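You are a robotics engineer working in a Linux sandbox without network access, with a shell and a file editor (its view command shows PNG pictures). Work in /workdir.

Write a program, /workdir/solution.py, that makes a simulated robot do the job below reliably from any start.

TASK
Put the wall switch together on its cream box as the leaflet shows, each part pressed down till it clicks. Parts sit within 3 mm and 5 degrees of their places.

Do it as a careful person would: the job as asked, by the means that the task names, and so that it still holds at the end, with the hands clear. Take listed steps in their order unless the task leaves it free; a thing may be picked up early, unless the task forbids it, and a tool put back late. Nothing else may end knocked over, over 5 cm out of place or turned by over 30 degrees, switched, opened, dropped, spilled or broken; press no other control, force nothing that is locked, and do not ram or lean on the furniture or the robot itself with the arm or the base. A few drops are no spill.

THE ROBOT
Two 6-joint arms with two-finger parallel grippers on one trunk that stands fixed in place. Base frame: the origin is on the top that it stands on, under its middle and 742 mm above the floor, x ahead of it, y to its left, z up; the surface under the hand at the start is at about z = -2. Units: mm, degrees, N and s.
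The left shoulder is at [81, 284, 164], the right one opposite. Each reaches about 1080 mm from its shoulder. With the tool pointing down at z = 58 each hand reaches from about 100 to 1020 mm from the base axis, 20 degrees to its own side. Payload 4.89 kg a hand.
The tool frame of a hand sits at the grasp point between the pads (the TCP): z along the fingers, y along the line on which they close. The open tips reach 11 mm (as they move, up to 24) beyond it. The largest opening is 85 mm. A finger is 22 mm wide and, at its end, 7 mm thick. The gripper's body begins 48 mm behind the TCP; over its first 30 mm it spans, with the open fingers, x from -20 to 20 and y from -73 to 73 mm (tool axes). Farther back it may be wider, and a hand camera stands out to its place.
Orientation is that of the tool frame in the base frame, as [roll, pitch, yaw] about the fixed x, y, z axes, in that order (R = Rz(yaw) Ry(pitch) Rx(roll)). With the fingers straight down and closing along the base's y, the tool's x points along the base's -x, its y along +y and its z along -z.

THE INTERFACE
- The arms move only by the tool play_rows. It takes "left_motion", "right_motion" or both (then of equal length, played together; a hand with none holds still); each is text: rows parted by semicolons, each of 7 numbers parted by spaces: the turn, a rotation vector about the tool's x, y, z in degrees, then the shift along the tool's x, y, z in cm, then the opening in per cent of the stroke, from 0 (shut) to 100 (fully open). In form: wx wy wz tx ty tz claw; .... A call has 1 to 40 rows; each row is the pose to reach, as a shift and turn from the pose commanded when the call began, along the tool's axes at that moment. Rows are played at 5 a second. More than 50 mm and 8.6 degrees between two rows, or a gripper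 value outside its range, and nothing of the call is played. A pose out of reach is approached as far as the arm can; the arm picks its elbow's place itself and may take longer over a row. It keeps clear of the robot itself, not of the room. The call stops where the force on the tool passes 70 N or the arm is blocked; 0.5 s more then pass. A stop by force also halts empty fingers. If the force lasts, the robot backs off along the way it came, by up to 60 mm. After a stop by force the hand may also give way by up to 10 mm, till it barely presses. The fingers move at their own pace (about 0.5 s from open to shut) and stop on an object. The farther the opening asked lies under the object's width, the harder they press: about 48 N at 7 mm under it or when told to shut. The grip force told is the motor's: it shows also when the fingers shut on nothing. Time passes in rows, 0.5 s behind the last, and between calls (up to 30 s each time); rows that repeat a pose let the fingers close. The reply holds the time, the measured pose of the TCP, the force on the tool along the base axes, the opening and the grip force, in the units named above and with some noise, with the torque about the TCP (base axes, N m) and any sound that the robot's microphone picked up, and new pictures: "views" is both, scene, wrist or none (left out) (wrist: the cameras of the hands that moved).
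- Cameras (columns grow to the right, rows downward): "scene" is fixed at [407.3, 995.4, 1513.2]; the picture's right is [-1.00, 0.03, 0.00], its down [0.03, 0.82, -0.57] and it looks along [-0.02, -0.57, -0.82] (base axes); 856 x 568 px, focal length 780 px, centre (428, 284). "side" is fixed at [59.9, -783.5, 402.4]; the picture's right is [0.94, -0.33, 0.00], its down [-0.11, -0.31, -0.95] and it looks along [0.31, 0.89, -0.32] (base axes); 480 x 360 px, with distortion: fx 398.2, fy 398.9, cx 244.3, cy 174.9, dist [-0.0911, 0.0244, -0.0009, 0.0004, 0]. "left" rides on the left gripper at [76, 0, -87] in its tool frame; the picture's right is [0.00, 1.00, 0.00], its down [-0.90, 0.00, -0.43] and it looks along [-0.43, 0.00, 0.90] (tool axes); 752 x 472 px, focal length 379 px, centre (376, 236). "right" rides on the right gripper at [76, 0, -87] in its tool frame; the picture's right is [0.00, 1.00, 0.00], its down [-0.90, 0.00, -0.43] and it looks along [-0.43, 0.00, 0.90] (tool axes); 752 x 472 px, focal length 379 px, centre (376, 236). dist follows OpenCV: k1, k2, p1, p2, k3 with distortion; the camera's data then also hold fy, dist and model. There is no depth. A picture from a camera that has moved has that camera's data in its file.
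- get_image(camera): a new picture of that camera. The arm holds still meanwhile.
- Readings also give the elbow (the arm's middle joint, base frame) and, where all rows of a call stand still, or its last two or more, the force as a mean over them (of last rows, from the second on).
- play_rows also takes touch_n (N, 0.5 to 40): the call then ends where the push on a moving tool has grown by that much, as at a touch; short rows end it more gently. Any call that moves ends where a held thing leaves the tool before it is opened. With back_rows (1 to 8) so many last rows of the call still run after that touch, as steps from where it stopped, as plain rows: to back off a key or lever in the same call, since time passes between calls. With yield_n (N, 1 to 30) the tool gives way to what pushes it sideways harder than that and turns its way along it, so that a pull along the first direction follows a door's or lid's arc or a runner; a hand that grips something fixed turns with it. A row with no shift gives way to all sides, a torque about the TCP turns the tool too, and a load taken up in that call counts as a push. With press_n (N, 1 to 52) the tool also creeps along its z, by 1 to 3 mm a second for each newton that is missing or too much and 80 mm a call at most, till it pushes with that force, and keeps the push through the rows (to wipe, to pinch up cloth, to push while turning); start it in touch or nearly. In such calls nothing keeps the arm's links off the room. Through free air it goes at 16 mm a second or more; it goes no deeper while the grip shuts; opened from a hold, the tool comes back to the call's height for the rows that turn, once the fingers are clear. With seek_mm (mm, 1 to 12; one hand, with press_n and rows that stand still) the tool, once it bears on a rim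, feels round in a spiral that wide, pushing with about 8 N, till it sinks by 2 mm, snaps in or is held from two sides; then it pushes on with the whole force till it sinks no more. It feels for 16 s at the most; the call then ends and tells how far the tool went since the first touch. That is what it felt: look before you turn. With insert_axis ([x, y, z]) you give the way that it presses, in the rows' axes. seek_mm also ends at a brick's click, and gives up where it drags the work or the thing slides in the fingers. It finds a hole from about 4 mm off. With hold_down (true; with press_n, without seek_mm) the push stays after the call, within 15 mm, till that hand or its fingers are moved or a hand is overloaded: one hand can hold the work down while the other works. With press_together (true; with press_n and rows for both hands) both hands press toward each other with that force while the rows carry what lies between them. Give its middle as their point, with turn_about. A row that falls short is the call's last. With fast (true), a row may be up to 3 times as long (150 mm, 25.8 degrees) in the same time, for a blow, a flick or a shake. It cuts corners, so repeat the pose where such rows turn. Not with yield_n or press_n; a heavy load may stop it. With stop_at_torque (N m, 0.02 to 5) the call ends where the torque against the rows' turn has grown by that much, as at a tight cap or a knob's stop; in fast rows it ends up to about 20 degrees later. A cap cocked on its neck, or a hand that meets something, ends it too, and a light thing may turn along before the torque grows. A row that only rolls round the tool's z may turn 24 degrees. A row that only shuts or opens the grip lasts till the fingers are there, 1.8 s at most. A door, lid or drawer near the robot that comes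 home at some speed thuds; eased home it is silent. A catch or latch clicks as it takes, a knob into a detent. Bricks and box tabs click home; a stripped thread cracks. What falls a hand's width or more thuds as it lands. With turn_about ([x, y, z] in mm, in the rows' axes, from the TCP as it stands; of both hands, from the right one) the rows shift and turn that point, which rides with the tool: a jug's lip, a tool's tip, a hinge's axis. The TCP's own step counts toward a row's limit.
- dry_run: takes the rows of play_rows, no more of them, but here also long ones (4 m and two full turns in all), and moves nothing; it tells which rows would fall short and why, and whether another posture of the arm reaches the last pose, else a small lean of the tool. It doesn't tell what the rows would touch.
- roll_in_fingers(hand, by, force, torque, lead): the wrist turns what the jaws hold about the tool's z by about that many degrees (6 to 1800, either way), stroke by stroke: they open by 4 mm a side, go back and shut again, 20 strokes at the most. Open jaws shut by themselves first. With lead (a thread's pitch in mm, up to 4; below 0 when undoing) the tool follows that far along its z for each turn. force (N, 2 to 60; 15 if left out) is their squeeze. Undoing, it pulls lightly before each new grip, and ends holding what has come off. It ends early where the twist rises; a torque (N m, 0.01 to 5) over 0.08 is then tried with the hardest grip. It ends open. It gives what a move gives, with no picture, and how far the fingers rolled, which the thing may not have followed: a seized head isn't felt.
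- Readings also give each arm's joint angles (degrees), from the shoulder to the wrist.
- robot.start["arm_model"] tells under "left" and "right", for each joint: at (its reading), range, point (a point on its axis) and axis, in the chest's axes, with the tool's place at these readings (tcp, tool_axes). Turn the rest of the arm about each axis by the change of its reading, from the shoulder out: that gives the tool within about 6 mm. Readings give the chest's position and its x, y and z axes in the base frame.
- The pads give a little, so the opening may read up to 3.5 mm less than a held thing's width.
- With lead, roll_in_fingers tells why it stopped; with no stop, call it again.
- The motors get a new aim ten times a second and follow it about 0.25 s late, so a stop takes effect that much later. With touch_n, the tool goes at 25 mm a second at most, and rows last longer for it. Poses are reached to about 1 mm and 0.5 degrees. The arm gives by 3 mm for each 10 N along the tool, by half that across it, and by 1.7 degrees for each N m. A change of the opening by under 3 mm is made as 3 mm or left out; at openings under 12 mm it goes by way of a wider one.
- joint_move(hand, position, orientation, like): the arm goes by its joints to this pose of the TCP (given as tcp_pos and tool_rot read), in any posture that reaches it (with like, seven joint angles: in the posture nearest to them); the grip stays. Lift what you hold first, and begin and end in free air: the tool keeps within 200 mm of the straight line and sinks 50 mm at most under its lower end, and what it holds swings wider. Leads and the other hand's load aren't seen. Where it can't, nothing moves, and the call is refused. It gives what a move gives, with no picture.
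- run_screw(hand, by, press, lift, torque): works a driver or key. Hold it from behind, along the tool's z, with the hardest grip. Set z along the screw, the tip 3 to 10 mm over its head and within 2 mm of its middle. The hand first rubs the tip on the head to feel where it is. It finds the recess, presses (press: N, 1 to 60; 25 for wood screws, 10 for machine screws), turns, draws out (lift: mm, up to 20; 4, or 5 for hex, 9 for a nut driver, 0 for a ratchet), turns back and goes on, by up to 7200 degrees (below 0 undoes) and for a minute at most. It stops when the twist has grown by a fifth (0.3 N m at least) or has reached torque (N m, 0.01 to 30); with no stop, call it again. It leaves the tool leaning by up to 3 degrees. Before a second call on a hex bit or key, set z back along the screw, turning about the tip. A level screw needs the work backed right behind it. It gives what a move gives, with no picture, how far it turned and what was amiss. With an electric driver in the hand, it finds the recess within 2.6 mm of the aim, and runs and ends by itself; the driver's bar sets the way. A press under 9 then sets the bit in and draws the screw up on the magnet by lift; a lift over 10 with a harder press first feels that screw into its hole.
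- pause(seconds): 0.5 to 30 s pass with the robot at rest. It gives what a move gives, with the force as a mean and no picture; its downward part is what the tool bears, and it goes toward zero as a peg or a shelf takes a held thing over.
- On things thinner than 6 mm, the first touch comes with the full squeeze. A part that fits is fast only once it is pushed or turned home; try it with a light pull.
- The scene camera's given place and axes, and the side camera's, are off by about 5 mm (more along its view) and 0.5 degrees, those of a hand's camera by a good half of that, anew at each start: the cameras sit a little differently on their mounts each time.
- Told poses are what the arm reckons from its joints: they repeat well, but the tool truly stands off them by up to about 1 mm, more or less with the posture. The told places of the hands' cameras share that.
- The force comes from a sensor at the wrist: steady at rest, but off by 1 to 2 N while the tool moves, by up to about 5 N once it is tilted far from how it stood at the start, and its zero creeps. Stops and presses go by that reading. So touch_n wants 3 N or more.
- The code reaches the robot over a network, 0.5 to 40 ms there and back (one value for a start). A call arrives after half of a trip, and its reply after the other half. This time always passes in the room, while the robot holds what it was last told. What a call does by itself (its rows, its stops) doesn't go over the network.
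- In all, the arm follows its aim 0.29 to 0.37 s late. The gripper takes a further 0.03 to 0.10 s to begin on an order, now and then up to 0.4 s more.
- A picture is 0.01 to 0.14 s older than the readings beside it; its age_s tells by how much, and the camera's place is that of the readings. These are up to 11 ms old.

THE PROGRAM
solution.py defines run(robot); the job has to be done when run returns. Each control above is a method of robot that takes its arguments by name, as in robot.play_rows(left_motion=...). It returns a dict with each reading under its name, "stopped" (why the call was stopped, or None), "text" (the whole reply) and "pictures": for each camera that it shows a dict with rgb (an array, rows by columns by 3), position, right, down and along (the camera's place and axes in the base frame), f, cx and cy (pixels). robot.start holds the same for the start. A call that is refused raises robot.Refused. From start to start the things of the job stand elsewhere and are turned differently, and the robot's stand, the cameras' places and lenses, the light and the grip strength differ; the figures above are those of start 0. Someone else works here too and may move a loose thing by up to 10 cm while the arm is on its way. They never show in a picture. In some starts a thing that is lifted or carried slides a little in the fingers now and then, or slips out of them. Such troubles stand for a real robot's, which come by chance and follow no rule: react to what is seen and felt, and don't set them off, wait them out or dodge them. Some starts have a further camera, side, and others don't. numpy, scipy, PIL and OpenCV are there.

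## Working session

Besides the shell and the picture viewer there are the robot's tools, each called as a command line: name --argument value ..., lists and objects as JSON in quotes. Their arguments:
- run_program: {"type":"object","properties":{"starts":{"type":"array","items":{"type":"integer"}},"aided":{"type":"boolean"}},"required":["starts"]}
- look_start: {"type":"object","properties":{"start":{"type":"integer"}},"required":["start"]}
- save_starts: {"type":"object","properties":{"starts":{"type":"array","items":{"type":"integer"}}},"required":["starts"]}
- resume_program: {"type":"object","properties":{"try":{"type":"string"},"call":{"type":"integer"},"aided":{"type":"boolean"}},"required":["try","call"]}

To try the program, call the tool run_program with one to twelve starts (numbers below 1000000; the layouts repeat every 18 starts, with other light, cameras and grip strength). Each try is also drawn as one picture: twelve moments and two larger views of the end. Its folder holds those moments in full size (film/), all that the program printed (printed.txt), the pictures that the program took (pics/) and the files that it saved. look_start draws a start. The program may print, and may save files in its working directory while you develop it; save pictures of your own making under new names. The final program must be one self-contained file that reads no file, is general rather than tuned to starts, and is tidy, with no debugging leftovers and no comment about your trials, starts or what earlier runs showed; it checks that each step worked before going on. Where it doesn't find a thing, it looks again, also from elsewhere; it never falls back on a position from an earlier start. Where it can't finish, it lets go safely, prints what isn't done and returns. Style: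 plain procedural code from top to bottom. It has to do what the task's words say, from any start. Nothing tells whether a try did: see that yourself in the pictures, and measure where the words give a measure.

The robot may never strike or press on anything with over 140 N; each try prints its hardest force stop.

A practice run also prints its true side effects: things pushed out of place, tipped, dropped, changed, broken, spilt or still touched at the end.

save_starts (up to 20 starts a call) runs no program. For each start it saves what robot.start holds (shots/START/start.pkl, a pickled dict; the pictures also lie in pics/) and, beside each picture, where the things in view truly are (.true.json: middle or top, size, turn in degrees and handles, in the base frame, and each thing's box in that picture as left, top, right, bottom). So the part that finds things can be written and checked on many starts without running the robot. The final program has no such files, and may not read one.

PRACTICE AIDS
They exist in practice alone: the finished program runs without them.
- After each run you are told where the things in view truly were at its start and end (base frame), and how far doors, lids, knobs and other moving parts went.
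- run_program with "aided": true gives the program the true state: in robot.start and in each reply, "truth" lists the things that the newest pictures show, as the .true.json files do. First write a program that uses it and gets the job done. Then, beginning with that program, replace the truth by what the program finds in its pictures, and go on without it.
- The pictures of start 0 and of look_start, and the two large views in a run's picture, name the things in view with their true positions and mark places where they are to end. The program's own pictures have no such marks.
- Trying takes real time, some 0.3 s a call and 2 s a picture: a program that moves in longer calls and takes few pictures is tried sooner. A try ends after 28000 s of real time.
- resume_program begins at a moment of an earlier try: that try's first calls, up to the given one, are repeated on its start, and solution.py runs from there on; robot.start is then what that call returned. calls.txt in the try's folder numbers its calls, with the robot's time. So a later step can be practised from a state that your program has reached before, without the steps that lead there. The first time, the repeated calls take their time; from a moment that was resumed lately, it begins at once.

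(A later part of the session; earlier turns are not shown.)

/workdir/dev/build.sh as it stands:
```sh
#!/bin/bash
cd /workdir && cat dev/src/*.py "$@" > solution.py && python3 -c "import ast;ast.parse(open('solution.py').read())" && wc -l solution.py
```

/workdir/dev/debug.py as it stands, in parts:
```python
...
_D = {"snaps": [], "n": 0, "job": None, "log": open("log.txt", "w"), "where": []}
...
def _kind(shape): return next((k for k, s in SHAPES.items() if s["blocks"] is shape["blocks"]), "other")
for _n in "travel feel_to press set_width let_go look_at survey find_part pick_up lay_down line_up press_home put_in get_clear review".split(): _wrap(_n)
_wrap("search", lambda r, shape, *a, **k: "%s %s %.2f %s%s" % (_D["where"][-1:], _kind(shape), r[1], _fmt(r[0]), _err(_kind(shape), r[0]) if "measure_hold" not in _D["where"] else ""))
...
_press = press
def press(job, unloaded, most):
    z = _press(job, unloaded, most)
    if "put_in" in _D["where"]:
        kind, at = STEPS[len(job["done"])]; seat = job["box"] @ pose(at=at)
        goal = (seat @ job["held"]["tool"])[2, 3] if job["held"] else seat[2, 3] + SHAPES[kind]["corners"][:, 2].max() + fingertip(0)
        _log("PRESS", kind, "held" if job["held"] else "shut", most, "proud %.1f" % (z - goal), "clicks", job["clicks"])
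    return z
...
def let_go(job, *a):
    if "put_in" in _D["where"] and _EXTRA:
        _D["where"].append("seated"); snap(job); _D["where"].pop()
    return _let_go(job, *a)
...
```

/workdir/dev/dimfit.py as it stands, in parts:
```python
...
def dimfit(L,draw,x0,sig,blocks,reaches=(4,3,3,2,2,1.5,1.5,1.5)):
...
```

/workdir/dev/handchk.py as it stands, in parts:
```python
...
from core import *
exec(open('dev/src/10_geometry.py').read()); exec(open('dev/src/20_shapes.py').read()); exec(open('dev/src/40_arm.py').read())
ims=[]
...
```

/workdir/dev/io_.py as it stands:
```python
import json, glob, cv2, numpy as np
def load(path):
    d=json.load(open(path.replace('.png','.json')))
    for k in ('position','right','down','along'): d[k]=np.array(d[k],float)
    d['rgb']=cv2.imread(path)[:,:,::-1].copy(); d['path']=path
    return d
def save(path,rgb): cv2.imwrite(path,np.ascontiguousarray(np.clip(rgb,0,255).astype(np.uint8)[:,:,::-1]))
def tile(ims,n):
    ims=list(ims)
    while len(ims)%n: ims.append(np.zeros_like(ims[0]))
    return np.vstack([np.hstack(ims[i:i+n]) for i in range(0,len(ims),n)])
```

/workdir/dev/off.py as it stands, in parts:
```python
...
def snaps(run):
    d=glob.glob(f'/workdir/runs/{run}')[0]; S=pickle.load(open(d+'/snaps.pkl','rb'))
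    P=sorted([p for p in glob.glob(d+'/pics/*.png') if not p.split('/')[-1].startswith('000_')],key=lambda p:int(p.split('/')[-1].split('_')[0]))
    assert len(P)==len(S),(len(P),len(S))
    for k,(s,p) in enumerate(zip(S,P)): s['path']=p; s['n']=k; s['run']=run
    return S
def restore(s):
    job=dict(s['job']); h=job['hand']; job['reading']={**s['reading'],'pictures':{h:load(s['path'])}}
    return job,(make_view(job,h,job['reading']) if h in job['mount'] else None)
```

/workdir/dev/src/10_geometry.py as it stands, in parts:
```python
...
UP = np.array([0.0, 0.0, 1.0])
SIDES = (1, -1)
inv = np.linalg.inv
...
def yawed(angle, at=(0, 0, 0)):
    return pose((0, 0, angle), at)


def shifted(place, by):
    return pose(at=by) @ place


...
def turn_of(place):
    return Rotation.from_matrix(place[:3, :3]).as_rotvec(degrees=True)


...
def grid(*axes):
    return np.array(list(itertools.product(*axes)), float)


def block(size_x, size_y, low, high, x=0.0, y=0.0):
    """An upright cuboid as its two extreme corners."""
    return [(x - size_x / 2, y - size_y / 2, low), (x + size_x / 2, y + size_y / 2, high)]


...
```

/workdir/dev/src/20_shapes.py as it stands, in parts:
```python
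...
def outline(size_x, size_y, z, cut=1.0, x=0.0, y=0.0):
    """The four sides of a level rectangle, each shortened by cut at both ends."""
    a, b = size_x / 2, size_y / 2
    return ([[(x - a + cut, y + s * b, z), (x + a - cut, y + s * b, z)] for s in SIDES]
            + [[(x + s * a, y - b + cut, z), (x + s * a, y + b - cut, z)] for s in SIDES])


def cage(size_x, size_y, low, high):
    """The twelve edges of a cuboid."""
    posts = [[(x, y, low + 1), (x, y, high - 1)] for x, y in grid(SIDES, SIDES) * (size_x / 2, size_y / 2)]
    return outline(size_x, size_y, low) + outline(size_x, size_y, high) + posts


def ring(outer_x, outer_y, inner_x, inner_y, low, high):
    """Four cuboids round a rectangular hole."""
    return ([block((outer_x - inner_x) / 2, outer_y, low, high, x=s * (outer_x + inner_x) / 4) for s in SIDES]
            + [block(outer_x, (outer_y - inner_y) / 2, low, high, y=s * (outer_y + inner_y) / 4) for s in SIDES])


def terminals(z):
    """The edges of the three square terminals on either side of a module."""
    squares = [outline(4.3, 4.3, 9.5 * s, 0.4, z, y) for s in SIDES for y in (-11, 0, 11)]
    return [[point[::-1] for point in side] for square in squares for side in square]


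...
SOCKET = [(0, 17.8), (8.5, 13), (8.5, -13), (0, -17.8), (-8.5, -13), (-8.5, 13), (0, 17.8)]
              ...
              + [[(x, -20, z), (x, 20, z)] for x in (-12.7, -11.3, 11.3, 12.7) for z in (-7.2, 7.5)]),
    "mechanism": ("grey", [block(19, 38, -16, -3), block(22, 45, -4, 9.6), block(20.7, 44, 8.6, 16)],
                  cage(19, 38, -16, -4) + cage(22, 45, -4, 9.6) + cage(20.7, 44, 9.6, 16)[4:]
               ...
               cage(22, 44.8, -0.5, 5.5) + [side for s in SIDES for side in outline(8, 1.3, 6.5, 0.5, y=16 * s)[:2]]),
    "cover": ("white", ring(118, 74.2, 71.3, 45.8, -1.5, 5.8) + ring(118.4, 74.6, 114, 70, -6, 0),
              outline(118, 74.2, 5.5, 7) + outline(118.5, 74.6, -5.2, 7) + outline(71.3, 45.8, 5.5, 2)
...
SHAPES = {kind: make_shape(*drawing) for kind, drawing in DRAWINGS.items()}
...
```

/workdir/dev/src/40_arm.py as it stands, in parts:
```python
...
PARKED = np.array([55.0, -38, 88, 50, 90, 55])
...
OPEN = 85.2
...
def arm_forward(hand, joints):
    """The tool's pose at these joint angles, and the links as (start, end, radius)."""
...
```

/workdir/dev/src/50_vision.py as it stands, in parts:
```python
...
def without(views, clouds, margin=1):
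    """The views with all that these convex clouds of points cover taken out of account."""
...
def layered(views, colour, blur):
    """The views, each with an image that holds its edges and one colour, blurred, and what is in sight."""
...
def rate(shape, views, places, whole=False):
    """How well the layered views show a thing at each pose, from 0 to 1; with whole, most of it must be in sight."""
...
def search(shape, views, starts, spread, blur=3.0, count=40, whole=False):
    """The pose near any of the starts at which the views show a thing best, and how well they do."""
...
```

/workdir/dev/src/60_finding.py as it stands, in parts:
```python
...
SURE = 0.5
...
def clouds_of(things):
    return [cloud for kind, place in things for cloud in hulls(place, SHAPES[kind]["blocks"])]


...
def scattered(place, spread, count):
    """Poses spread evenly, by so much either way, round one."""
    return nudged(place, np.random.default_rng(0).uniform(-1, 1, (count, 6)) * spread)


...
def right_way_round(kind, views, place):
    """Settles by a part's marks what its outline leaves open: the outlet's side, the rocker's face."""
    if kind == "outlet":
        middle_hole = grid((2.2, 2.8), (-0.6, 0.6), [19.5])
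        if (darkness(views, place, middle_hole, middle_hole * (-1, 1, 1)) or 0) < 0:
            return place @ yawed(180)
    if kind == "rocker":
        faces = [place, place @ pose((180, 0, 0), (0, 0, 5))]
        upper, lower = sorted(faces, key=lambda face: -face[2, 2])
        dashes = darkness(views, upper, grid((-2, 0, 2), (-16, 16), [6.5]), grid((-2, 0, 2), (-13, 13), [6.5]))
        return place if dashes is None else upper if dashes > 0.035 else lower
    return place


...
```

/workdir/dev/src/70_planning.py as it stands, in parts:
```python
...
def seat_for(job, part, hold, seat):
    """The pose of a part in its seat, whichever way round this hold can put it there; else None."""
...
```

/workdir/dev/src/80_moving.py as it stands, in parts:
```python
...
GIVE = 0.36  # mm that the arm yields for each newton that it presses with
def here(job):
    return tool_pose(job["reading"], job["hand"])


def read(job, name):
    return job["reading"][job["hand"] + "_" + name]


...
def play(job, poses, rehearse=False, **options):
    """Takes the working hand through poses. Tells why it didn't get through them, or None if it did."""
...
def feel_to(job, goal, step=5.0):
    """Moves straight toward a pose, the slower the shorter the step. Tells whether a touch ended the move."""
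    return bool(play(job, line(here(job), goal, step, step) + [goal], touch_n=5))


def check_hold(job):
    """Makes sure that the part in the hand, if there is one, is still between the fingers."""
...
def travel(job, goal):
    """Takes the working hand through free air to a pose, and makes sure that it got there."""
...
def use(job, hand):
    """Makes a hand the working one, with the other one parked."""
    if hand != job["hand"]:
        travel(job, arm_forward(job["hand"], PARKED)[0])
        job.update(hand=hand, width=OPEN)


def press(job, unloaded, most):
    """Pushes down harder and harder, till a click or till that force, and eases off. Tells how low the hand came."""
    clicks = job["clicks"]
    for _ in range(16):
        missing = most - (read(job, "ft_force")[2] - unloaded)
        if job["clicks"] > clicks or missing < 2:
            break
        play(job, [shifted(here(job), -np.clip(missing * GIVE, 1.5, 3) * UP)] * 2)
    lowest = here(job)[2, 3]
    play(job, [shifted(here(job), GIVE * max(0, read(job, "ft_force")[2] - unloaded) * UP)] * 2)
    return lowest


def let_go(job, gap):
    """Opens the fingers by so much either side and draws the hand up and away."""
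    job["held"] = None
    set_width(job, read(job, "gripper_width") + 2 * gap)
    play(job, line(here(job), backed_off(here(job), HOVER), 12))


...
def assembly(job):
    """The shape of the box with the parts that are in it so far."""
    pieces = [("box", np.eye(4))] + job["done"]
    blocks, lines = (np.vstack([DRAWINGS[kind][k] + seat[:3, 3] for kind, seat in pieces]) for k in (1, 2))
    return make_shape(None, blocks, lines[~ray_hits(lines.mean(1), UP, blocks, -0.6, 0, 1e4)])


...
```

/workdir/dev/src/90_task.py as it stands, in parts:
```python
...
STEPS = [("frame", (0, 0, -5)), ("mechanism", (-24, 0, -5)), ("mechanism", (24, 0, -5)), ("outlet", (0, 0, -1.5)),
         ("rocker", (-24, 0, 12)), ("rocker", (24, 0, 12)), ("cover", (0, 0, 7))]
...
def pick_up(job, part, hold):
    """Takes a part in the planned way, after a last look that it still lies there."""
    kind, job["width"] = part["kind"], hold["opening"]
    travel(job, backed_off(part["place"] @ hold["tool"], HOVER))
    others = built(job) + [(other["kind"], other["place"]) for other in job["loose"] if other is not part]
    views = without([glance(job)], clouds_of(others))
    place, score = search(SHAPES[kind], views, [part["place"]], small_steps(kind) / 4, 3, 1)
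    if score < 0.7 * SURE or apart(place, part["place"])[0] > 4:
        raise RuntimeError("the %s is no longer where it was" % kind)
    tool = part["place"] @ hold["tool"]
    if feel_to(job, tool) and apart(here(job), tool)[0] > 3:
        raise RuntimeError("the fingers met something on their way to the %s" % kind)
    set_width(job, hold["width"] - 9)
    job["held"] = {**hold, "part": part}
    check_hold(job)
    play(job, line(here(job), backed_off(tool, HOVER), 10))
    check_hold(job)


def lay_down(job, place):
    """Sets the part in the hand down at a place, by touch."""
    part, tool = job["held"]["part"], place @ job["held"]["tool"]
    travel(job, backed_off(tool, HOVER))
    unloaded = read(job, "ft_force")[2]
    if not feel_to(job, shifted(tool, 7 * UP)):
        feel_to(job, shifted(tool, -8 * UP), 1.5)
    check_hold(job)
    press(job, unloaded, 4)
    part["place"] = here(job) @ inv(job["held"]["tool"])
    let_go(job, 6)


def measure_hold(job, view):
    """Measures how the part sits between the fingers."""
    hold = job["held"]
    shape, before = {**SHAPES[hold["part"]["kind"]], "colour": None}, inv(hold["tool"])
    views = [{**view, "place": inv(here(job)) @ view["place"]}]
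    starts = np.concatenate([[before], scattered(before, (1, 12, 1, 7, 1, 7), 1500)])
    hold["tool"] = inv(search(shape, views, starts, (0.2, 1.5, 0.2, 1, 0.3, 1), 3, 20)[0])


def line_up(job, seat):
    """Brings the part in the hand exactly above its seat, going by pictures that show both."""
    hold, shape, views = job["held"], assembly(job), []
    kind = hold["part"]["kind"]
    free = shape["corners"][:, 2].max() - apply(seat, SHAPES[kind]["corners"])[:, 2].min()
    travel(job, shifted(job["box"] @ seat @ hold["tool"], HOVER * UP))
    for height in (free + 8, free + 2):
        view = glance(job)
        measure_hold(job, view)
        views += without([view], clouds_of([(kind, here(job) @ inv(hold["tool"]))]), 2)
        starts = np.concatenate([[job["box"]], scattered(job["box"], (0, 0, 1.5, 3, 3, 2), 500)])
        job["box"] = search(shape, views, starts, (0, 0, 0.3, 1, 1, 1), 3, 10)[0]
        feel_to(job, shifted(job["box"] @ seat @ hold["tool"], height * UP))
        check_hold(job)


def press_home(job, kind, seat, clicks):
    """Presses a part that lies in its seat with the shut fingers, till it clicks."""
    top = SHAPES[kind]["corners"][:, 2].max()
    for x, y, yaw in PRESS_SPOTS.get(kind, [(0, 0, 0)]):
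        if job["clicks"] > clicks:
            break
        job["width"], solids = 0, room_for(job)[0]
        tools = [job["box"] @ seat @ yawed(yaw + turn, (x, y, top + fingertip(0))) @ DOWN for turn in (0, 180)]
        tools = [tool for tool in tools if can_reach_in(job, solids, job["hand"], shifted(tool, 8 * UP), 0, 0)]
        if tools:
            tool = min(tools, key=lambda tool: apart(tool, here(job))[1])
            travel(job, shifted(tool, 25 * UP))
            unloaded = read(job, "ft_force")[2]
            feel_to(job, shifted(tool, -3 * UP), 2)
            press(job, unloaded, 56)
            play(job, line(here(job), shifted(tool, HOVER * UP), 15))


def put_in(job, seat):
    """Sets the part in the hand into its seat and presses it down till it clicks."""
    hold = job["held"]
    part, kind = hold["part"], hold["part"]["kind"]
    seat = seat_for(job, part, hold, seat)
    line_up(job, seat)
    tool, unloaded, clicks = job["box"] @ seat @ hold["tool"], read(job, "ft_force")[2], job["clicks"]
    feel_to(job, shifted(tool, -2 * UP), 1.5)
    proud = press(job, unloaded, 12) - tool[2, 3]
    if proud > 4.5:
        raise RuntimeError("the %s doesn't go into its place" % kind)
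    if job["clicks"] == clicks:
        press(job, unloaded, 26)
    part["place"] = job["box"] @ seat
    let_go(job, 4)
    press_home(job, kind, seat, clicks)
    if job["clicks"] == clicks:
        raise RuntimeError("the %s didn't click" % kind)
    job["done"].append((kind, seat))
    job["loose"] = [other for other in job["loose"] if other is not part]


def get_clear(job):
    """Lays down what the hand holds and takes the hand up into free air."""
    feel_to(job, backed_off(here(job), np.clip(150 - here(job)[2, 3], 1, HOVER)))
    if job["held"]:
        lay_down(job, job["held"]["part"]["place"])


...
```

View /workdir/dev/m1.png

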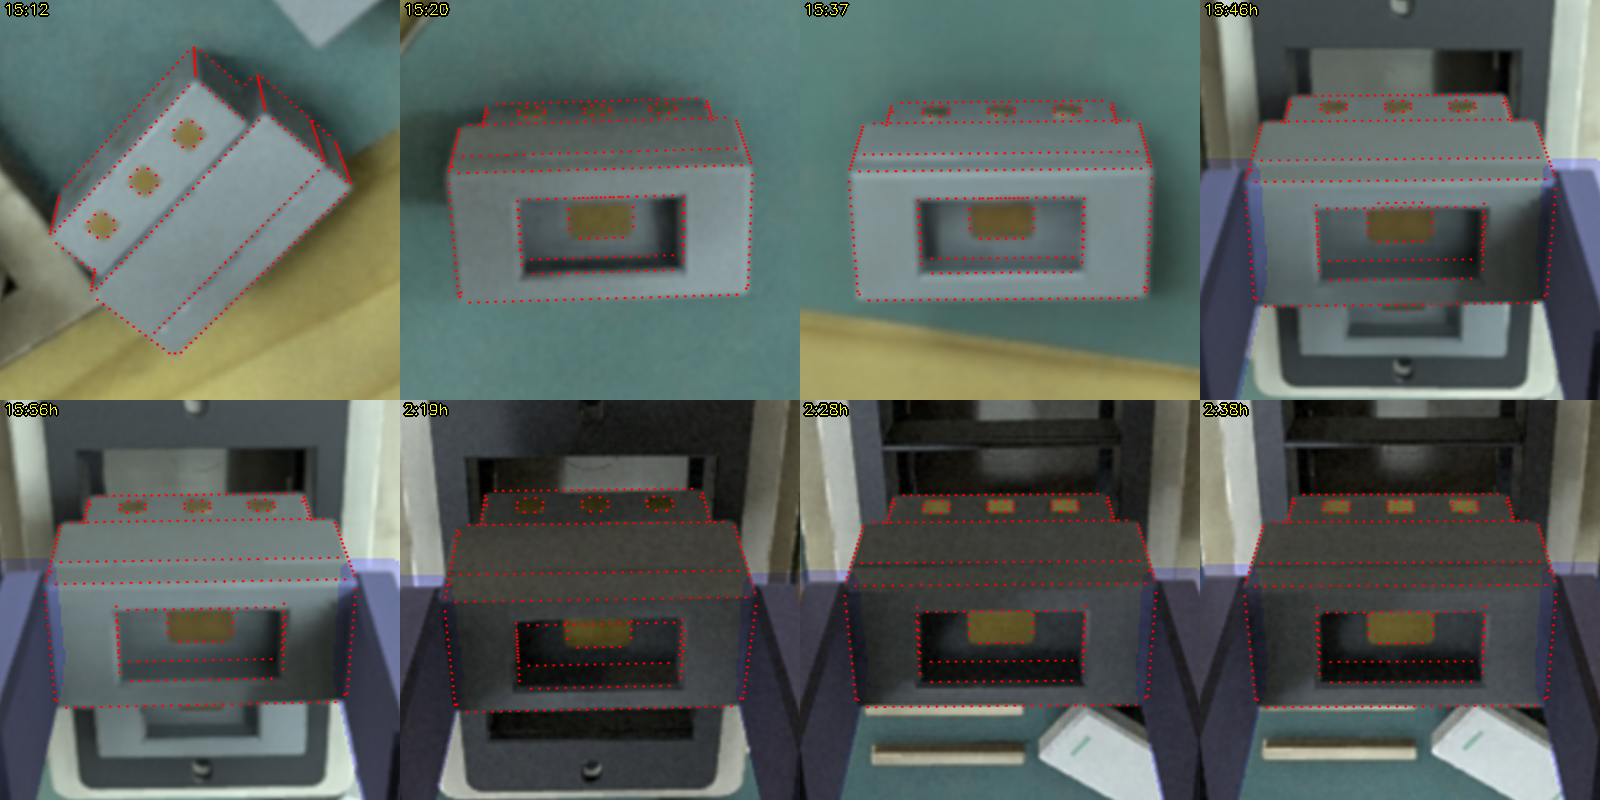

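```bash
cd /workdir && python3 - <<'EOF'
p='dev/src/20_shapes.py'; s=open(p).read()
a=s.index('    "mechanism": ("grey"'); b=s.index('    "cover": ("white"')
s=s[:a]+'''    "mechanism": ("grey", [block(19, 38, -16, -3), block(22, 45, -4, 10)] + ring(22, 45, 12, 24, 8, 15.8),
                  cage(19.1, 37.7, -15.9, -3.9) + cage(21.7, 44.5, -3.8, 15.6) + outline(21.8, 44.6, 9.6)
                  + outline(12.7, 24.6, 15.6) + outline(7, 10, 9.8) + terminals(-10.7)),
    "outlet": ("white", [block(19, 38, -19.5, -7), block(22, 45, -7.8, 19.3)],
               cage(19.3, 37.8, -19.7, -7.8) + cage(21.8, 44.8, -7.7, 18.8) + terminals(-14.4)
               + [[(*a, 19.5), (*b, 19.5)] for a, b in zip(SOCKET, SOCKET[1:])]),
    "rocker": ("white", [block(12, 23, -6.5, 0), block(22, 45, -0.5, 6.2)],
               cage(22, 44.8, -0.7, 5.2) + outline(20.1, 43.1, 6.5)
               + [side for s in SIDES for side in outline(8, 1.4, 6.5, 0.4, y=16 * s)]),
'''+s[b:]
s=s.replace('outline(4.3, 4.3, 9.5 * s, 0.4, z, y)','outline(4.3, 4.3, 10 * s, 0.4, z, y)').replace('17.8','17.9')
open(p,'w').write(s)
EOF
cat > dev/t_hold.py <<'EOF'
exec(open('/workdir/dev/off.py').read())
np.set_printoptions(precision=1)
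for run in sys.argv[1:]:
    S=snaps(run); first=None
    for k,s in enumerate(S):
        if not('line_up' in s['where'] or 'seated' in s['where']): continue
        job,v=restore(s); h=job['held']; kind=h['part']['kind']
        if 'line_up' not in S[k-1]['where']: first=h['tool'].copy(); print(f"\n{s['n']:3d} {kind[:3]} {job['hand'][0]}",end=' ')
        h['tool']=first.copy(); measure_hold(job,v); n,b=inv(h['tool']),inv(first)
        sc=rate({**SHAPES[kind],'colour':None},layered([v],None,1.),(here(job)@n)[None])[0]
        print('|',n[:3,3]-b[:3,3],turn_of(n@inv(b)),'%.2f'%sc,end='')
        if 'seated' in s['where']:
            vv=without([v],clouds_of([(kind,here(job)@n)]),2); box=search(assembly(job),vv,scattered(job['box'],(0,0,1.5,3,3,2),500),(0,0,.3,1,1,1),3,10)[0]
            R=inv(box)@here(job)@n; print('\n      SEATED',R[:3,3]-STEPS[len(job['done'])][1],turn_of(R if R[0,0]>0 else R@yawed(180)),'toolx',(inv(box)@here(job))[:2,0].round(),end='')
EOF
sed -i 's/scattered(before, (1, 12, 1, 7, 1, 7), 1500)\])/scattered(before, (2, 2, 2, 2, 2, 2), 1000), scattered(before, (3, 12, 3, 7, 2, 7), 2000)])/; s/(0.2, 1.5, 0.2, 1, 0.3, 1), 3, 20/(0.7, 1, 0.7, 0.7, 0.7, 0.7), 3, 20/' dev/src/80_moving.py; python3 dev/t_hold.py 010_start15 010_start2
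```

```text
  9 fra r | [-0.5 -0.1 -0.8] [0.2 0.5 0.3] 0.58| [-0.3  0.  -0.4] [0.4 0.6 0.4] 0.53| [-0.4  0.2 -0.9] [ 0.4 -0.8  0.2] 0.50
      SEATED [ 0.2 -0.6  1.7] [ 1.2 -0.3  0.1] toolx [ 0. -1.]
 18 mec l | [-0.4  0.6  1.1] [-1.1  0.7  0.3] 0.44| [-0.7  0.5  0.9] [-0.6  0.7  0.6] 0.48
 23 mec l | [0.6 0.2 0.8] [-0.3 -0.7  0.1] 0.44| [0.5 0.3 0.8] [-0.4 -0.6 -0. ] 0.48| [-5.7  0.2  2.5] [ -0.6 -21.9  -0.4] 0.53
      SEATED [-6.2  0.3 -2.5] [-0.5 21.6  0.7] toolx [1. 0.]
 40 mec r | [0.3 0.1 0.6] [-0.8 -1.6 -0.7] 0.41| [0.2 0.2 0.8] [-0.9 -1.5 -1.1] 0.42
 45 mec r | [-0.2 -0.3 -0.3] [ 1.2 -1.9  0.6] 0.46| [ 0.4 -0.4 -0.8] [ 0.4 -1.7 -0.1] 0.43
 50 mec r | [ 0.8 -0.3  0.3] [ 0.7 -1.3 -0.4] 0.42| [ 1.3 -0.  -0.1] [ 0.2 -1.2 -0.7] 0.42
 55 mec r | [ 0.3 -0.2 -0.5] [ 0.6 -1.2 -0.3] 0.45| [ 0.6 -0.1 -1.3] [-0.4 -1.1 -0.9] 0.42| [-8.6 -0.2 -0.4] [  0.7 -20.3   0.1] 0.36
      SEATED [-8.8  0.3  0.7] [ 1.3 18.6 -0.6] toolx [ 1. -0.]
 64 out r | [-2.4 -0.4  0.7] [-0.9 -1.8 -1. ] 0.44| [-2.  -0.7 -0.1] [ 0.9 -3.   1. ] 0.46
 69 out r | [-0.  -0.3 -1.2] [ 0.  -1.4 -0. ] 0.45| [ 0.  -0.3 -1.6] [ 0.5 -1.3  0.3] 0.50
 74 out r | [ 0.1 -0.4 -1.5] [ 0.4 -1.  -0.1] 0.47| [ 0.5 -0.1 -1.7] [ 0.1 -0.8 -0.1] 0.51| [-6.1  0.9  4.5] [-0.9 -7.  -0.5] 0.35
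      SEATED [ 6.6  1.3 -5.7] [ 0.8 -6.6  0.6] toolx [-1. -0.]
 80 roc r | [ 1.4  0.5 -1.5] [-0.5  4.3 -0.8] 0.60| [-0.1  0.1  0.3] [-0.1  3.   0.2] 0.64| [ 0.5 -0.2 -1. ] [0.4 2.7 0.3] 0.57
      SEATED [0.6 0.  2.1] [ 1.1  0.6 -0.8] toolx [ 1. -0.]
 86 roc r | [-0.4 -0.3  0.4] [ 0.2  0.5 -0.4] 0.61| [-0.2 -0.  -0.1] [0.7 0.7 0.4] 0.64| [-1.   0.1  0.8] [ 0.3 -0.8  0.2] 0.66
      SEATED [-1.3  0.1 -1.2] [-1.3  0.8  1.2] toolx [1. 0.]
 92 cov l | [-0.1  0.2 -0.7] [-0.2 -1.7  0.2] 0.49| [ 0.2  0.5 -1.2] [ 0.9 -1.8  0.4] 0.46| [ 2.3  0.3 -8.4] [-0.3 -2.4  0.2] 0.41
      SEATED [3.1 0.3 7.3] [-0.2  0.2 -1.1] toolx [ 1. -0.]
  9 fra r | [ 0.7 -0.2 -0.4] [0.2 0.2 0. ] 0.61| [ 0.9  0.  -0.4] [ 0.6 -0.1  0. ] 0.54| [ 1.   0.2 -0.2] [-0.  -1.2 -0.1] 0.52
      SEATED [ 0.3 -2.1  2.2] [ 0.9  0.2 -0. ] toolx [-0. -1.]
 18 mec r | [1.6 0.1 1.2] [1.1 3.1 0.6] 0.45| [ 1.8 -0.3  0.7] [ 0.4  3.2 -0.9] 0.43| [ 0.1  0.  -2.7] [ 1.  -8.3 -0.9] 0.25
      SEATED [2.4 0.6 3.2] [  0.7 -11.8   0.9] toolx [-1. -0.]
 27 mec r | [ 1.2  0.3 -0.1] [-0.3 -0.6 -0.4] 0.46| [1.3 0.1 0.1] [ 0.7 -0.7  0.5] 0.44
 32 mec r | [-0.2  0.2  3.8] [-1.2 -1.4 -1. ] 0.51| [0.2 0.3 3.1] [-0.7 -1.5 -0.8] 0.42
 37 mec r | [ 0.4  0.2 -0.2] [ 0.3 -0.7  0.3] 0.51| [ 0.3  0.1 -0.2] [ 0.2 -0.6  0.3] 0.47| [-4.   0.4 -0.3] [ -0.1 -21.4   0.4] 0.40
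      SEATED [4.3 0.5 0.6] [ -0.2 -21.2  -0.2] toolx [-1. -0.]
 46 out r | [ 1.2  0.  -0.8] [-0.5  2.7 -1.1] 0.46| [ 1.2  0.2 -0.5] [ 0.4  2.8 -0.4] 0.47| [-7.   0.3  2.4] [  0.3 -17.    0. ] 0.33
      SEATED [-8.5 -0.  -1.6] [-0.3 21.2 -0. ] toolx [1. 0.]
 52 roc r | [ 4.6 -1.7  2.8] [ 0.2 12.2  0.8] 0.41| [1.3 0.3 6.8] [ 1.  10.2  0.9] 0.54| [1.3 0.1 6.7] [0.5 9.7 0.7] 0.59
      SEATED [ 2.1  0.2 -0.8] [ 0.2 -0.5 -0.2] toolx [-1. -0.]
 58 roc r | [-0.9 -0.1  1. ] [-0.2 -0.4  0.4] 0.57| [-0.6  0.1  0.3] [-0.3 -0.9  0.5] 0.63| [-1.3  0.1  1.8] [-0.3 -2.  -0.1] 0.66
      SEATED [ 1.8  0.1 -0.7] [ 0.3 -1.3  0.6] toolx [-1. -0.]
 64 cov l | [-0.3 -0.1  5.5] [-0.1 -0.2 -0.1] 0.54| [-0.7  0.2  5.5] [-0.8 -0.  -0.1] 0.54| [ 3.1  0.1 -2.8] [ 1.1  0.5 -0.1] 0.41
      SEATED [-3.2  4.9  6.2] [-1.2  0.4  0.3] toolx [-1. -0.]
```

```bash
cd /workdir && cat > dev/show.py <<'EOF'
exec(open('/workdir/dev/off.py').read())
# show.py RUN cols scale n n n ... [crop x0,y0,x1,y1]
S=snaps(sys.argv[1]); cols=int(sys.argv[2]); sc=float(sys.argv[3]); A=sys.argv[4:]; c=(0,0,752,472)
if ',' in A[-1]: c=tuple(map(int,A.pop().split(',')))
ims=[]
for n in map(int,A):
    im=cv2.resize(load(S[n]['path'])['rgb'][c[1]:c[3],c[0]:c[2]],None,fx=sc,fy=sc,interpolation=cv2.INTER_AREA if sc<1 else cv2.INTER_CUBIC); im=(255*(im/255.)**.8).astype(np.uint8)
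    cv2.putText(im,f"{n} {S[n]['where'][-1]}",(5,16),0,.5,(255,0,0),2); ims.append(im)
save('dev/m1.png',tile(ims,cols))
EOF
python3 dev/show.py 010_start15 3 1.1 25 57 76 94 95 96 176,20,576,420; tail -32 runs/010_start15/log.txt | head -22 | cut -c1-150; grep -E "^PRESS" runs/010_start2/log.txt | tr '\n' ';'
```

```text
     714.5 line_up/travel l [252.3, 45.2, 111.5] [180.0, 0.1, -100.6] [-0.4, -1.1, 0.2] 73.9 55.7  
    PIC 92
search ['measure_hold'] cover 0.49 [-0.1  0.2 12.3] y0.2 t178.3 (0.2s)
HOLD cover shift [-0.1  0.2 -0.7] turn [-0.2 -1.7  0.2]
search ['line_up'] other 0.51 [250.8  46.4  36.9] y-100.9 t0.0 (0.2s)
     717.1 line_up/feel_to l [251.3, 47.0, 81.7] [-179.6, -1.4, -100.6] [-0.7, -0.8, 0.2] 73.9 56.6  
    PIC 93
search ['measure_hold'] cover 0.47 [ 0.2  0.5 11.9] y0.1 t178.1 (0.2s)
HOLD cover shift [ 0.3  0.2 -0.5] turn [ 0.1 -0.1 -0.1]
search ['line_up'] other 0.49 [250.7  46.5  36.8] y-101.1 t0.0 (0.4s)
     718.9 line_up/feel_to l [251.3, 47.3, 74.6] [-179.9, -2.0, -101.1] [0.5, -0.9, -0.3] 73.9 56.3  
     720.9 put_in/feel_to l [251.4, 46.6, 67.5] [179.9, -2.2, -101.0] [-0.3, -1.3, -0.1] 73.9 56.1  ose now lies on the row's line, as far along as th
     722.0 put_in/press l [251.4, 46.6, 64.8] [180.0, -2.2, -101.0] [-0.3, -0.6, -0.3] 73.9 56.0  
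     723.0 put_in/press l [251.5, 46.7, 61.5] [179.9, -2.2, -101.0] [-0.6, -1.0, 0.5] 73.9 55.9  
     724.0 put_in/press l [251.4, 46.5, 59.2] [179.9, -2.2, -101.0] [0.1, -1.3, 0.2] 73.9 55.9  
     725.0 put_in/press l [251.7, 46.3, 57.8] [-180.0, -1.9, -101.0] [-1.1, -1.4, 4.4] 73.9 55.9  
     726.0 put_in/press l [251.5, 46.1, 56.7] [-179.8, -1.9, -101.0] [-2.4, -1.0, 9.8] 73.9 56.0  
     727.1 put_in/press l [251.1, 46.5, 57.7] [180.0, -2.0, -101.0] [-1.4, -3.2, 3.4] 73.9 56.4  
PRESS cover held 12 proud 1.1 clicks 6
     728.1 put_in/press l [251.4, 46.1, 56.9] [-179.8, -1.9, -101.0] [-2.0, -1.8, 8.7] 73.9 56.5  
     729.1 put_in/press l [251.5, 46.2, 56.6] [-179.8, -1.9, -101.0] [-3.8, -2.2, 16.3] 73.9 56.7  
     730.1 put_in/press l [251.0, 46.0, 55.4] [-179.9, -2.0, -101.0] [-6.0, -1.2, 21.9] 73.9 56.2 snap 
PRESS frame held 12 proud 0.9 clicks 0;PRESS frame held 26 proud 0.6 clicks 0;PRESS frame shut 56 proud -1.6 clicks 1;PRESS mechanism held 12 proud 0.6 clicks 1;PRESS mechanism held 26 proud 0.3 clicks 1;PRESS mechanism shut 56 proud -2.6 clicks 2;PRESS mechanism held 12 proud 11.7 clicks 2;PRESS mechanism held 12 proud 11.5 clicks 2;PRESS mechanism held 12 proud 0.9 clicks 2;PRESS mechanism held 26 proud -0.1 clicks 3;PRESS outlet held 12 proud 0.1 clicks 3;PRESS outlet held 26 proud -0.1 clicks 3;PRESS outlet shut 56 proud -1.6 clicks 4;PRESS rocker held 12 proud -0.9 clicks 5;PRESS rocker held 12 proud 0.8 clicks 6;PRESS cover held 12 proud 0.3 clicks 6;PRESS cover held 26 proud -0.7 clicks 7;
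```

View /workdir/dev/m1.png

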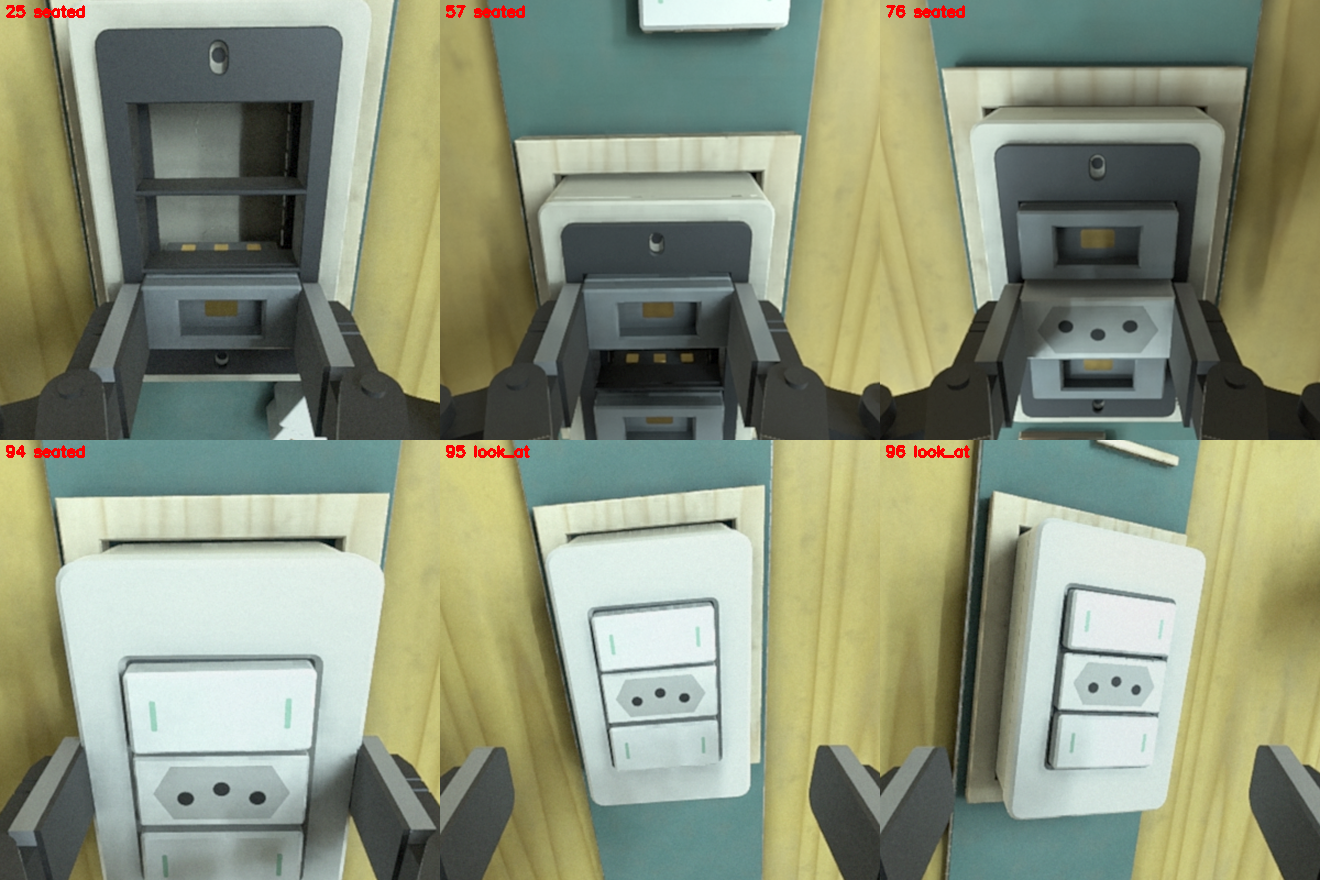

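```bash
cd /workdir && python3 - <<'EOF'
p='dev/src/90_task.py'; s=open(p).read()
a=s.index('def measure_hold'); b=s.index('def line_up')
s=s[:a]+'''def measure_hold(job, view):
    """Measures how the part sits between the fingers: about as before, unless it clearly has slid."""
    hold, steps = job["held"], np.full(6, 0.8)
    shape, before = {**SHAPES[hold["part"]["kind"]], "colour": None}, inv(hold["tool"])
    views = [{**view, "place": inv(here(job)) @ view["place"]}]
    stayed, score = search(shape, views, scattered(before, 2.5 * steps, 1000), steps, 2, 15)
    slid, other_score = search(shape, views, scattered(shifted(before, 4 * UP), (3, 22, 3, 9, 2, 9), 6000), steps, 4)
    hold["tool"] = inv(slid if other_score > score + 0.03 else stayed)


'''+s[b:]
a=s.index('def put_in'); b=s.index('def get_clear')
s=s[:a]+'''def set_in(job, seat):
    """Lowers the lined-up part, and feels for the opening if it lands on the rim. Tells whether it sank into place."""
    tool, unloaded, clicks = job["box"] @ seat @ job["held"]["tool"], read(job, "ft_force")[2], job["clicks"]
    feel_to(job, shifted(tool, -2 * UP), 1.5)
    for seek in (0, 2.5, 4):
        if seek:
            play(job, [here(job)] * 3, press_n=10, seek_mm=seek, insert_axis=(-here(job)[2, :3]).tolist())
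        check_hold(job)
        if press(job, unloaded, 10, clicks) < tool[2, 3] + 4 or job["clicks"] > clicks:
            press(job, unloaded, 26, clicks)
            return True
    feel_to(job, shifted(here(job), 30 * UP))
    return False


def put_in(job, seat):
    """Sets the part in the hand into its seat and presses it down till it clicks."""
    part, clicks = job["held"]["part"], job["clicks"]
    kind, seat = part["kind"], seat_for(job, part, job["held"], seat)
    for _ in range(2):
        line_up(job, seat)
        if set_in(job, seat):
            break
    else:
        raise RuntimeError("the %s doesn't go into its place" % kind)
    part["place"] = job["box"] @ seat
    let_go(job, 4)
    press_home(job, kind, seat, clicks)
    if job["clicks"] == clicks:
        raise RuntimeError("the %s didn't click" % kind)
    job["done"].append((kind, seat))
    job["loose"] = [other for other in job["loose"] if other is not part]


'''+s[b:]
s=s.replace('press(job, unloaded, 56)','press(job, unloaded, 56, clicks)').replace('press(job, unloaded, 4)','press(job, unloaded, 4, job["clicks"])')
s=s.replace('score < 0.7 * SURE','score < 0.6 * SURE')
open(p,'w').write(s)
p='dev/src/80_moving.py'; s=open(p).read()
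a=s.index('def press'); b=s.index('def let_go')
s=s[:a]+'''def press(job, unloaded, most, clicks):
    """Pushes down ever harder, till a new click or till that force, and eases off. Tells how low the hand came."""
    for _ in range(18):
        missing = most - (read(job, "ft_force")[2] - unloaded)
        if job["clicks"] > clicks or missing < 2:
            break
        play(job, [shifted(here(job), -np.clip(missing * GIVE, 1.5, 3) * UP)] * 2)
    lowest, force = here(job)[2, 3], read(job, "ft_force")[2] - unloaded
    if force > 3:
        play(job, [shifted(here(job), GIVE * force * UP)] * 2)
    return lowest


'''+s[b:]
s=s.replace('''    if hand != job["hand"]:
        travel(job, arm_forward(job["hand"], PARKED)[0])
        job.update(hand=hand, width=OPEN)''','''    job["width"] = OPEN
    if hand != job["hand"]:
        travel(job, arm_forward(job["hand"], PARKED)[0])
        job["hand"] = hand''')
open(p,'w').write(s)
p='dev/debug.py'; s=open(p).read()
s=s.replace('def press(job, unloaded, most):','def press(job, unloaded, most, c):').replace('_press(job, unloaded, most)','_press(job, unloaded, most, c)')
s=s.replace('if "put_in" in _D["where"] and _EXTRA:','if 0:').replace('press_home put_in','press_home set_in put_in')
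open(p,'w').write(s)
p='dev/src/60_finding.py'; s=open(p).read()
s=s.replace('grid((2.2, 2.8), (-0.6, 0.6), [19.5])','grid((1.9, 2.5), (-0.6, 0.6), [19.5])')
open(p,'w').write(s)
EOF
sed -i "s/if not('line_up' in s\['where'\] or 'seated' in s\['where'\])/if not('line_up' in s['where'])/" dev/t_hold.py; python3 dev/t_hold.py 010_start15 010_start2; echo; dev/build.sh dev/debug.py; python3 dev/t_find.py 0 1 2 3 4 5 6 7 8 9 10 11 12 13 14 15 16 17 | cut -d'|' -f4-
```

```text
  9 fra r | [-0.4 -0.1 -0.8] [0.1 0.5 0.3] 0.59| [-0.2 -0.  -0.4] [0.1 0.7 0.3] 0.53
 18 mec l | [-0.8  0.6  1.7] [-3.   0.9 -1.2] 0.47| [-1.   0.6  1.4] [-3.6  0.8 -1.5] 0.50
 23 mec l | [0.9 0.1 0.4] [-1.6 -0.7 -0.9] 0.46| [0.7 0.3 0.5] [-2.2 -0.7 -1.2] 0.51
 40 mec r | [0.1 0.1 1. ] [ 0.3 -1.5 -0.6] 0.42| [0.4 0.3 0.5] [-1.2 -1.5 -1.4] 0.43
 45 mec r | [ 0.1 -0.3 -0.8] [-0.9 -1.8 -1.1] 0.48| [ 0.3 -0.2 -0.6] [-1.1 -1.5 -1.2] 0.46
 50 mec r | [ 0.6 -0.2  0.6] [-0.4 -1.2 -1.4] 0.44| [ 1.3  0.2 -0.2] [-0.9 -1.3 -1.9] 0.45
 55 mec r | [ 0.3 -0.1 -0.4] [ 1.3 -1.  -0.1] 0.46| [ 0.4 -0.  -1. ] [-0.5 -1.  -1.4] 0.45
 64 out r | [-2.4 -0.3  0.8] [-0.7 -1.7 -1.2] 0.44| [-2.5 -0.5  0.5] [ 0.6 -2.1 -0.2] 0.44
 69 out r | [-0.3 -0.3 -0.7] [ 0.2 -1.2  0.2] 0.45| [-0.3 -0.1 -1.2] [-0.3 -1.4 -0.7] 0.49
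 74 out r | [-0.1 -0.2 -1.3] [-0.8 -1.  -1.4] 0.48| [ 0.4 -0.1 -1.5] [ 0.2 -0.7  0.1] 0.51
 80 roc r | [-0.3  0.2  0.6] [0.1 2.7 0. ] 0.59| [0.1 0.3 0.1] [-1.2  3.2 -0.7] 0.65
 86 roc r | [-0.6 -0.5  0.6] [2.4 0.5 1.3] 0.61| [-0.3 -0.   0.1] [0.9 0.8 0.5] 0.64
 92 cov l | [-1.1  0.2 -0.5] [-0.2 -1.3  0.2] 0.50| [-1.3  0.4 -0.8] [-0.3 -1.2  0.2] 0.49
  9 fra r | [ 0.7 -0.1 -0.4] [0.2 0.1 0. ] 0.61| [ 0.8 -0.  -0.3] [ 0.2 -0.  -0.1] 0.54
 18 mec r | [1.6 0.2 1.3] [ 0.6  3.3 -0.2] 0.45| [ 1.3 -0.2  1.2] [ 0.5  5.1 -0.4] 0.43
 27 mec r | [1.  0.3 0.2] [-1.2 -0.5 -1.2] 0.48| [1.4 0.3 0. ] [-1.8 -0.7 -1.3] 0.46
 32 mec r | [-0.1  0.1  3.7] [-1.6 -1.2 -1. ] 0.51| [-0.3  0.5  4.1] [-1.2 -1.1 -1.1] 0.46
 37 mec r | [0.2 0.2 0.1] [ 0.1 -0.6 -0. ] 0.51| [ 0.4  0.1 -0.3] [ 0.3 -0.7  0. ] 0.47
 46 out r | [ 0.1 -0.1  0.7] [ 0.1  4.9 -0.3] 0.46| [ 1.4  0.3 -0.8] [ 0.3  2.7 -0.3] 0.47
 52 roc r | [2.8 0.2 5.7] [-1.8 12.3 -1.3] 0.47| [0.6 0.8 8. ] [-2.8 10.5 -2.1] 0.56
 58 roc r | [-0.4  0.1  0.4] [-0.9  0.1  0.2] 0.58| [-0.   0.3 -0.4] [-1.1 -0.3 -0.2] 0.62
 64 cov l | [-0.3 -0.1  5.4] [-0.1 -0.1 -0.1] 0.54| [-0.7  0.3  5.5] [-0.  -0.1  0. ] 0.55
1409 solution.py
 cov 0.77 2.5/-1 | fra 0.72 1.5/0 | out 0.68 0.7/-1 | mec 0.65 1.5/-1 | mec 0.62 1.4/0 | roc 0.74 2.0/1 | roc 0.70 1.7/1 |  23
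 cov 0.82 0.9/-0 | fra 0.74 2.2/1 | out 0.69 1.7/0 | mec 0.68 1.4/-0 | mec 0.62 1.2/-0 | roc 0.82 1.2/-0 | roc 0.79 1.5/1 |  26
 cov 0.76 0.8/1 | fra 0.67 1.5/0 | out 0.69 1.4/2 | mec 0.72 1.5/0 | mec 0.69 1.8/-1 | roc 0.82 0.5/0 | roc 0.82 0.9/1 |  26
 cov 0.74 0.6/-1 | fra 0.69 1.7/1 | out 0.74 3.4/0!! | mec 0.69 2.2/-1 | mec 0.57 2.0/2 | roc 0.78 3.4/1!! | roc 0.76 2.1/6 |  26
 cov 0.77 0.5/0 | fra 0.75 0.8/-1 | out 0.71 0.6/1 | mec 0.71 0.6/-0 | mec 0.71 0.8/2 | roc 0.83 0.6/1 | roc 0.82 1.1/0 |  27
 cov 0.80 1.0/-0 | fra 0.76 2.0/0 | out 0.75 1.3/1 | mec 0.75 1.0/1 | mec 0.72 1.0/1 | roc 0.82 1.4/1 | roc 0.80 1.6/1 |  25
 cov 0.84 0.9/-0 | fra 0.78 1.0/-0 | out 0.74 2.3/-0 | mec 0.74 1.8/-0 | mec 0.73 0.8/2 | roc 0.73 1.5/0 | roc 0.72 1.6/8!! |  26
 cov 0.83 2.2/1 | fra 0.69 1.0/0 | out 0.69 0.7/1 | mec 0.66 1.5/1 | mec 0.60 2.7/-6!! | roc 0.74 2.2/0 | roc 0.71 1.7/1 |  25
 cov 0.80 2.1/-0 | fra 0.65 2.1/2 | out 0.72 1.8/-0 | mec 0.70 1.2/2 | mec 0.69 2.0/2 | roc 0.80 1.9/1 | roc 0.81 1.9/0 |  25
 cov 0.81 1.8/-0 | fra 0.71 1.0/1 | out 0.63 1.4/2 | mec 0.59 1.4/-1 | mec 0.59 1.1/-8!! | roc 0.81 1.8/1 | roc 0.81 2.0/3 |  25
 cov 0.76 1.9/-1 | fra 0.67 1.1/1 | out 0.72 1.3/1 | mec 0.72 1.1/3 | mec 0.69 1.1/2 | roc 0.80 1.8/-1 | roc 0.78 1.2/0 |  26
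 cov 0.79 2.0/0 | fra 0.73 0.5/1 | out 0.65 0.9/-1 | mec 0.70 0.4/-0 | mec 0.63 1.1/0 | roc 0.75 1.9/2 | roc 0.71 1.1/1 |  26
 cov 0.79 1.1/1 | fra 0.71 0.8/1 | out 0.70 1.6/0 | mec 0.73 1.7/-2 | mec 0.72 1.2/2 | roc 0.75 1.0/0 | roc 0.74 1.3/1 |  24
 cov 0.80 1.3/0 | fra 0.76 0.7/-0 | out 0.65 0.8/0 | mec 0.67 1.6/-1 | mec 0.62 0.7/-1 | roc 0.80 1.7/1 | roc 0.78 1.4/1 |  23
 cov 0.82 1.9/-0 | fra 0.73 0.9/1 | out 0.71 1.0/-2 | mec 0.75 2.5/1 | mec 0.64 0.9/2 | roc 0.83 1.5/1 | roc 0.79 0.9/0 |  24
 cov 0.80 1.1/0 | fra 0.71 0.9/1 | out 0.74 1.5/0 | mec 0.69 1.0/1 | mec 0.64 3.0/-5!! | roc 0.82 1.7/1 | roc 0.77 1.1/1 |  25
 cov 0.82 1.3/-0 | fra 0.67 1.3/0 | out 0.74 1.4/-0 | mec 0.74 1.6/2 | mec 0.70 1.4/1 | roc 0.80 1.7/0 | roc 0.80 0.7/-0 |  23
 cov 0.78 1.0/0 | fra 0.69 1.1/0 | out 0.73 0.8/-1 | mec 0.63 0.9/0 | mec 0.60 1.1/1 | roc 0.78 0.8/0 | roc 0.77 1.4/3 |  23
```

```bash
cd /workdir && sed -i 's/np.full(6, 0.8)/np.array([0, 1, 0, 0.8, 0.6, 0.8])/; s/(3, 22, 3, 9, 2, 9), 6000/(0, 22, 0, 9, 1.5, 9), 5000/' dev/src/90_task.py && python3 dev/t_hold.py 010_start2; dev/build.sh dev/debug.py
```

```text
  9 fra r | [ 0.6 -0.2 -0.4] [ 0.   0.1 -0. ] 0.61| [ 0.8 -0.1 -0.3] [ 0.  -0.1 -0. ] 0.54
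 18 mec r | [1.6 0.3 1.3] [ 0.   3.3 -0. ] 0.44| [ 1.4 -0.2  1. ] [ 0.   4.9 -0. ] 0.41
 27 mec r | [0.9 0.3 0.3] [-0.  -0.3 -0. ] 0.47| [1.3 0.1 0.1] [ 0.  -0.7  0. ] 0.44
 32 mec r | [-0.1  0.1  3.7] [-0.  -1.2  0. ] 0.49| [0.5 0.7 2.7] [ 0.  -1.5  0. ] 0.41
 37 mec r | [ 0.3  0.2 -0. ] [-0.  -0.6  0. ] 0.51| [ 0.5  0.1 -0.4] [ 0.  -0.7 -0. ] 0.47
 46 out r | [ 0.2 -0.1  0.6] [ 0.   4.7 -0. ] 0.45| [0.3 0.1 0.7] [ 0.   4.8 -0. ] 0.46
 52 roc r | [ 4.8 -0.6  2.7] [-0.  12.7  0. ] 0.45| [1.6 0.4 6.5] [-0.  10.8  0. ] 0.55
 58 roc r | [-0.1  0.1 -0.4] [-0.  -1.1  0. ] 0.55| [-0.4  0.1  0.1] [-0.  -0.7  0. ] 0.60
 64 cov l | [-0.3 -0.1  5.4] [-0.  -0.1 -0. ] 0.55| [-0.7  0.3  5.5] [-0.  -0.1  0. ] 0.551409 solution.py
```

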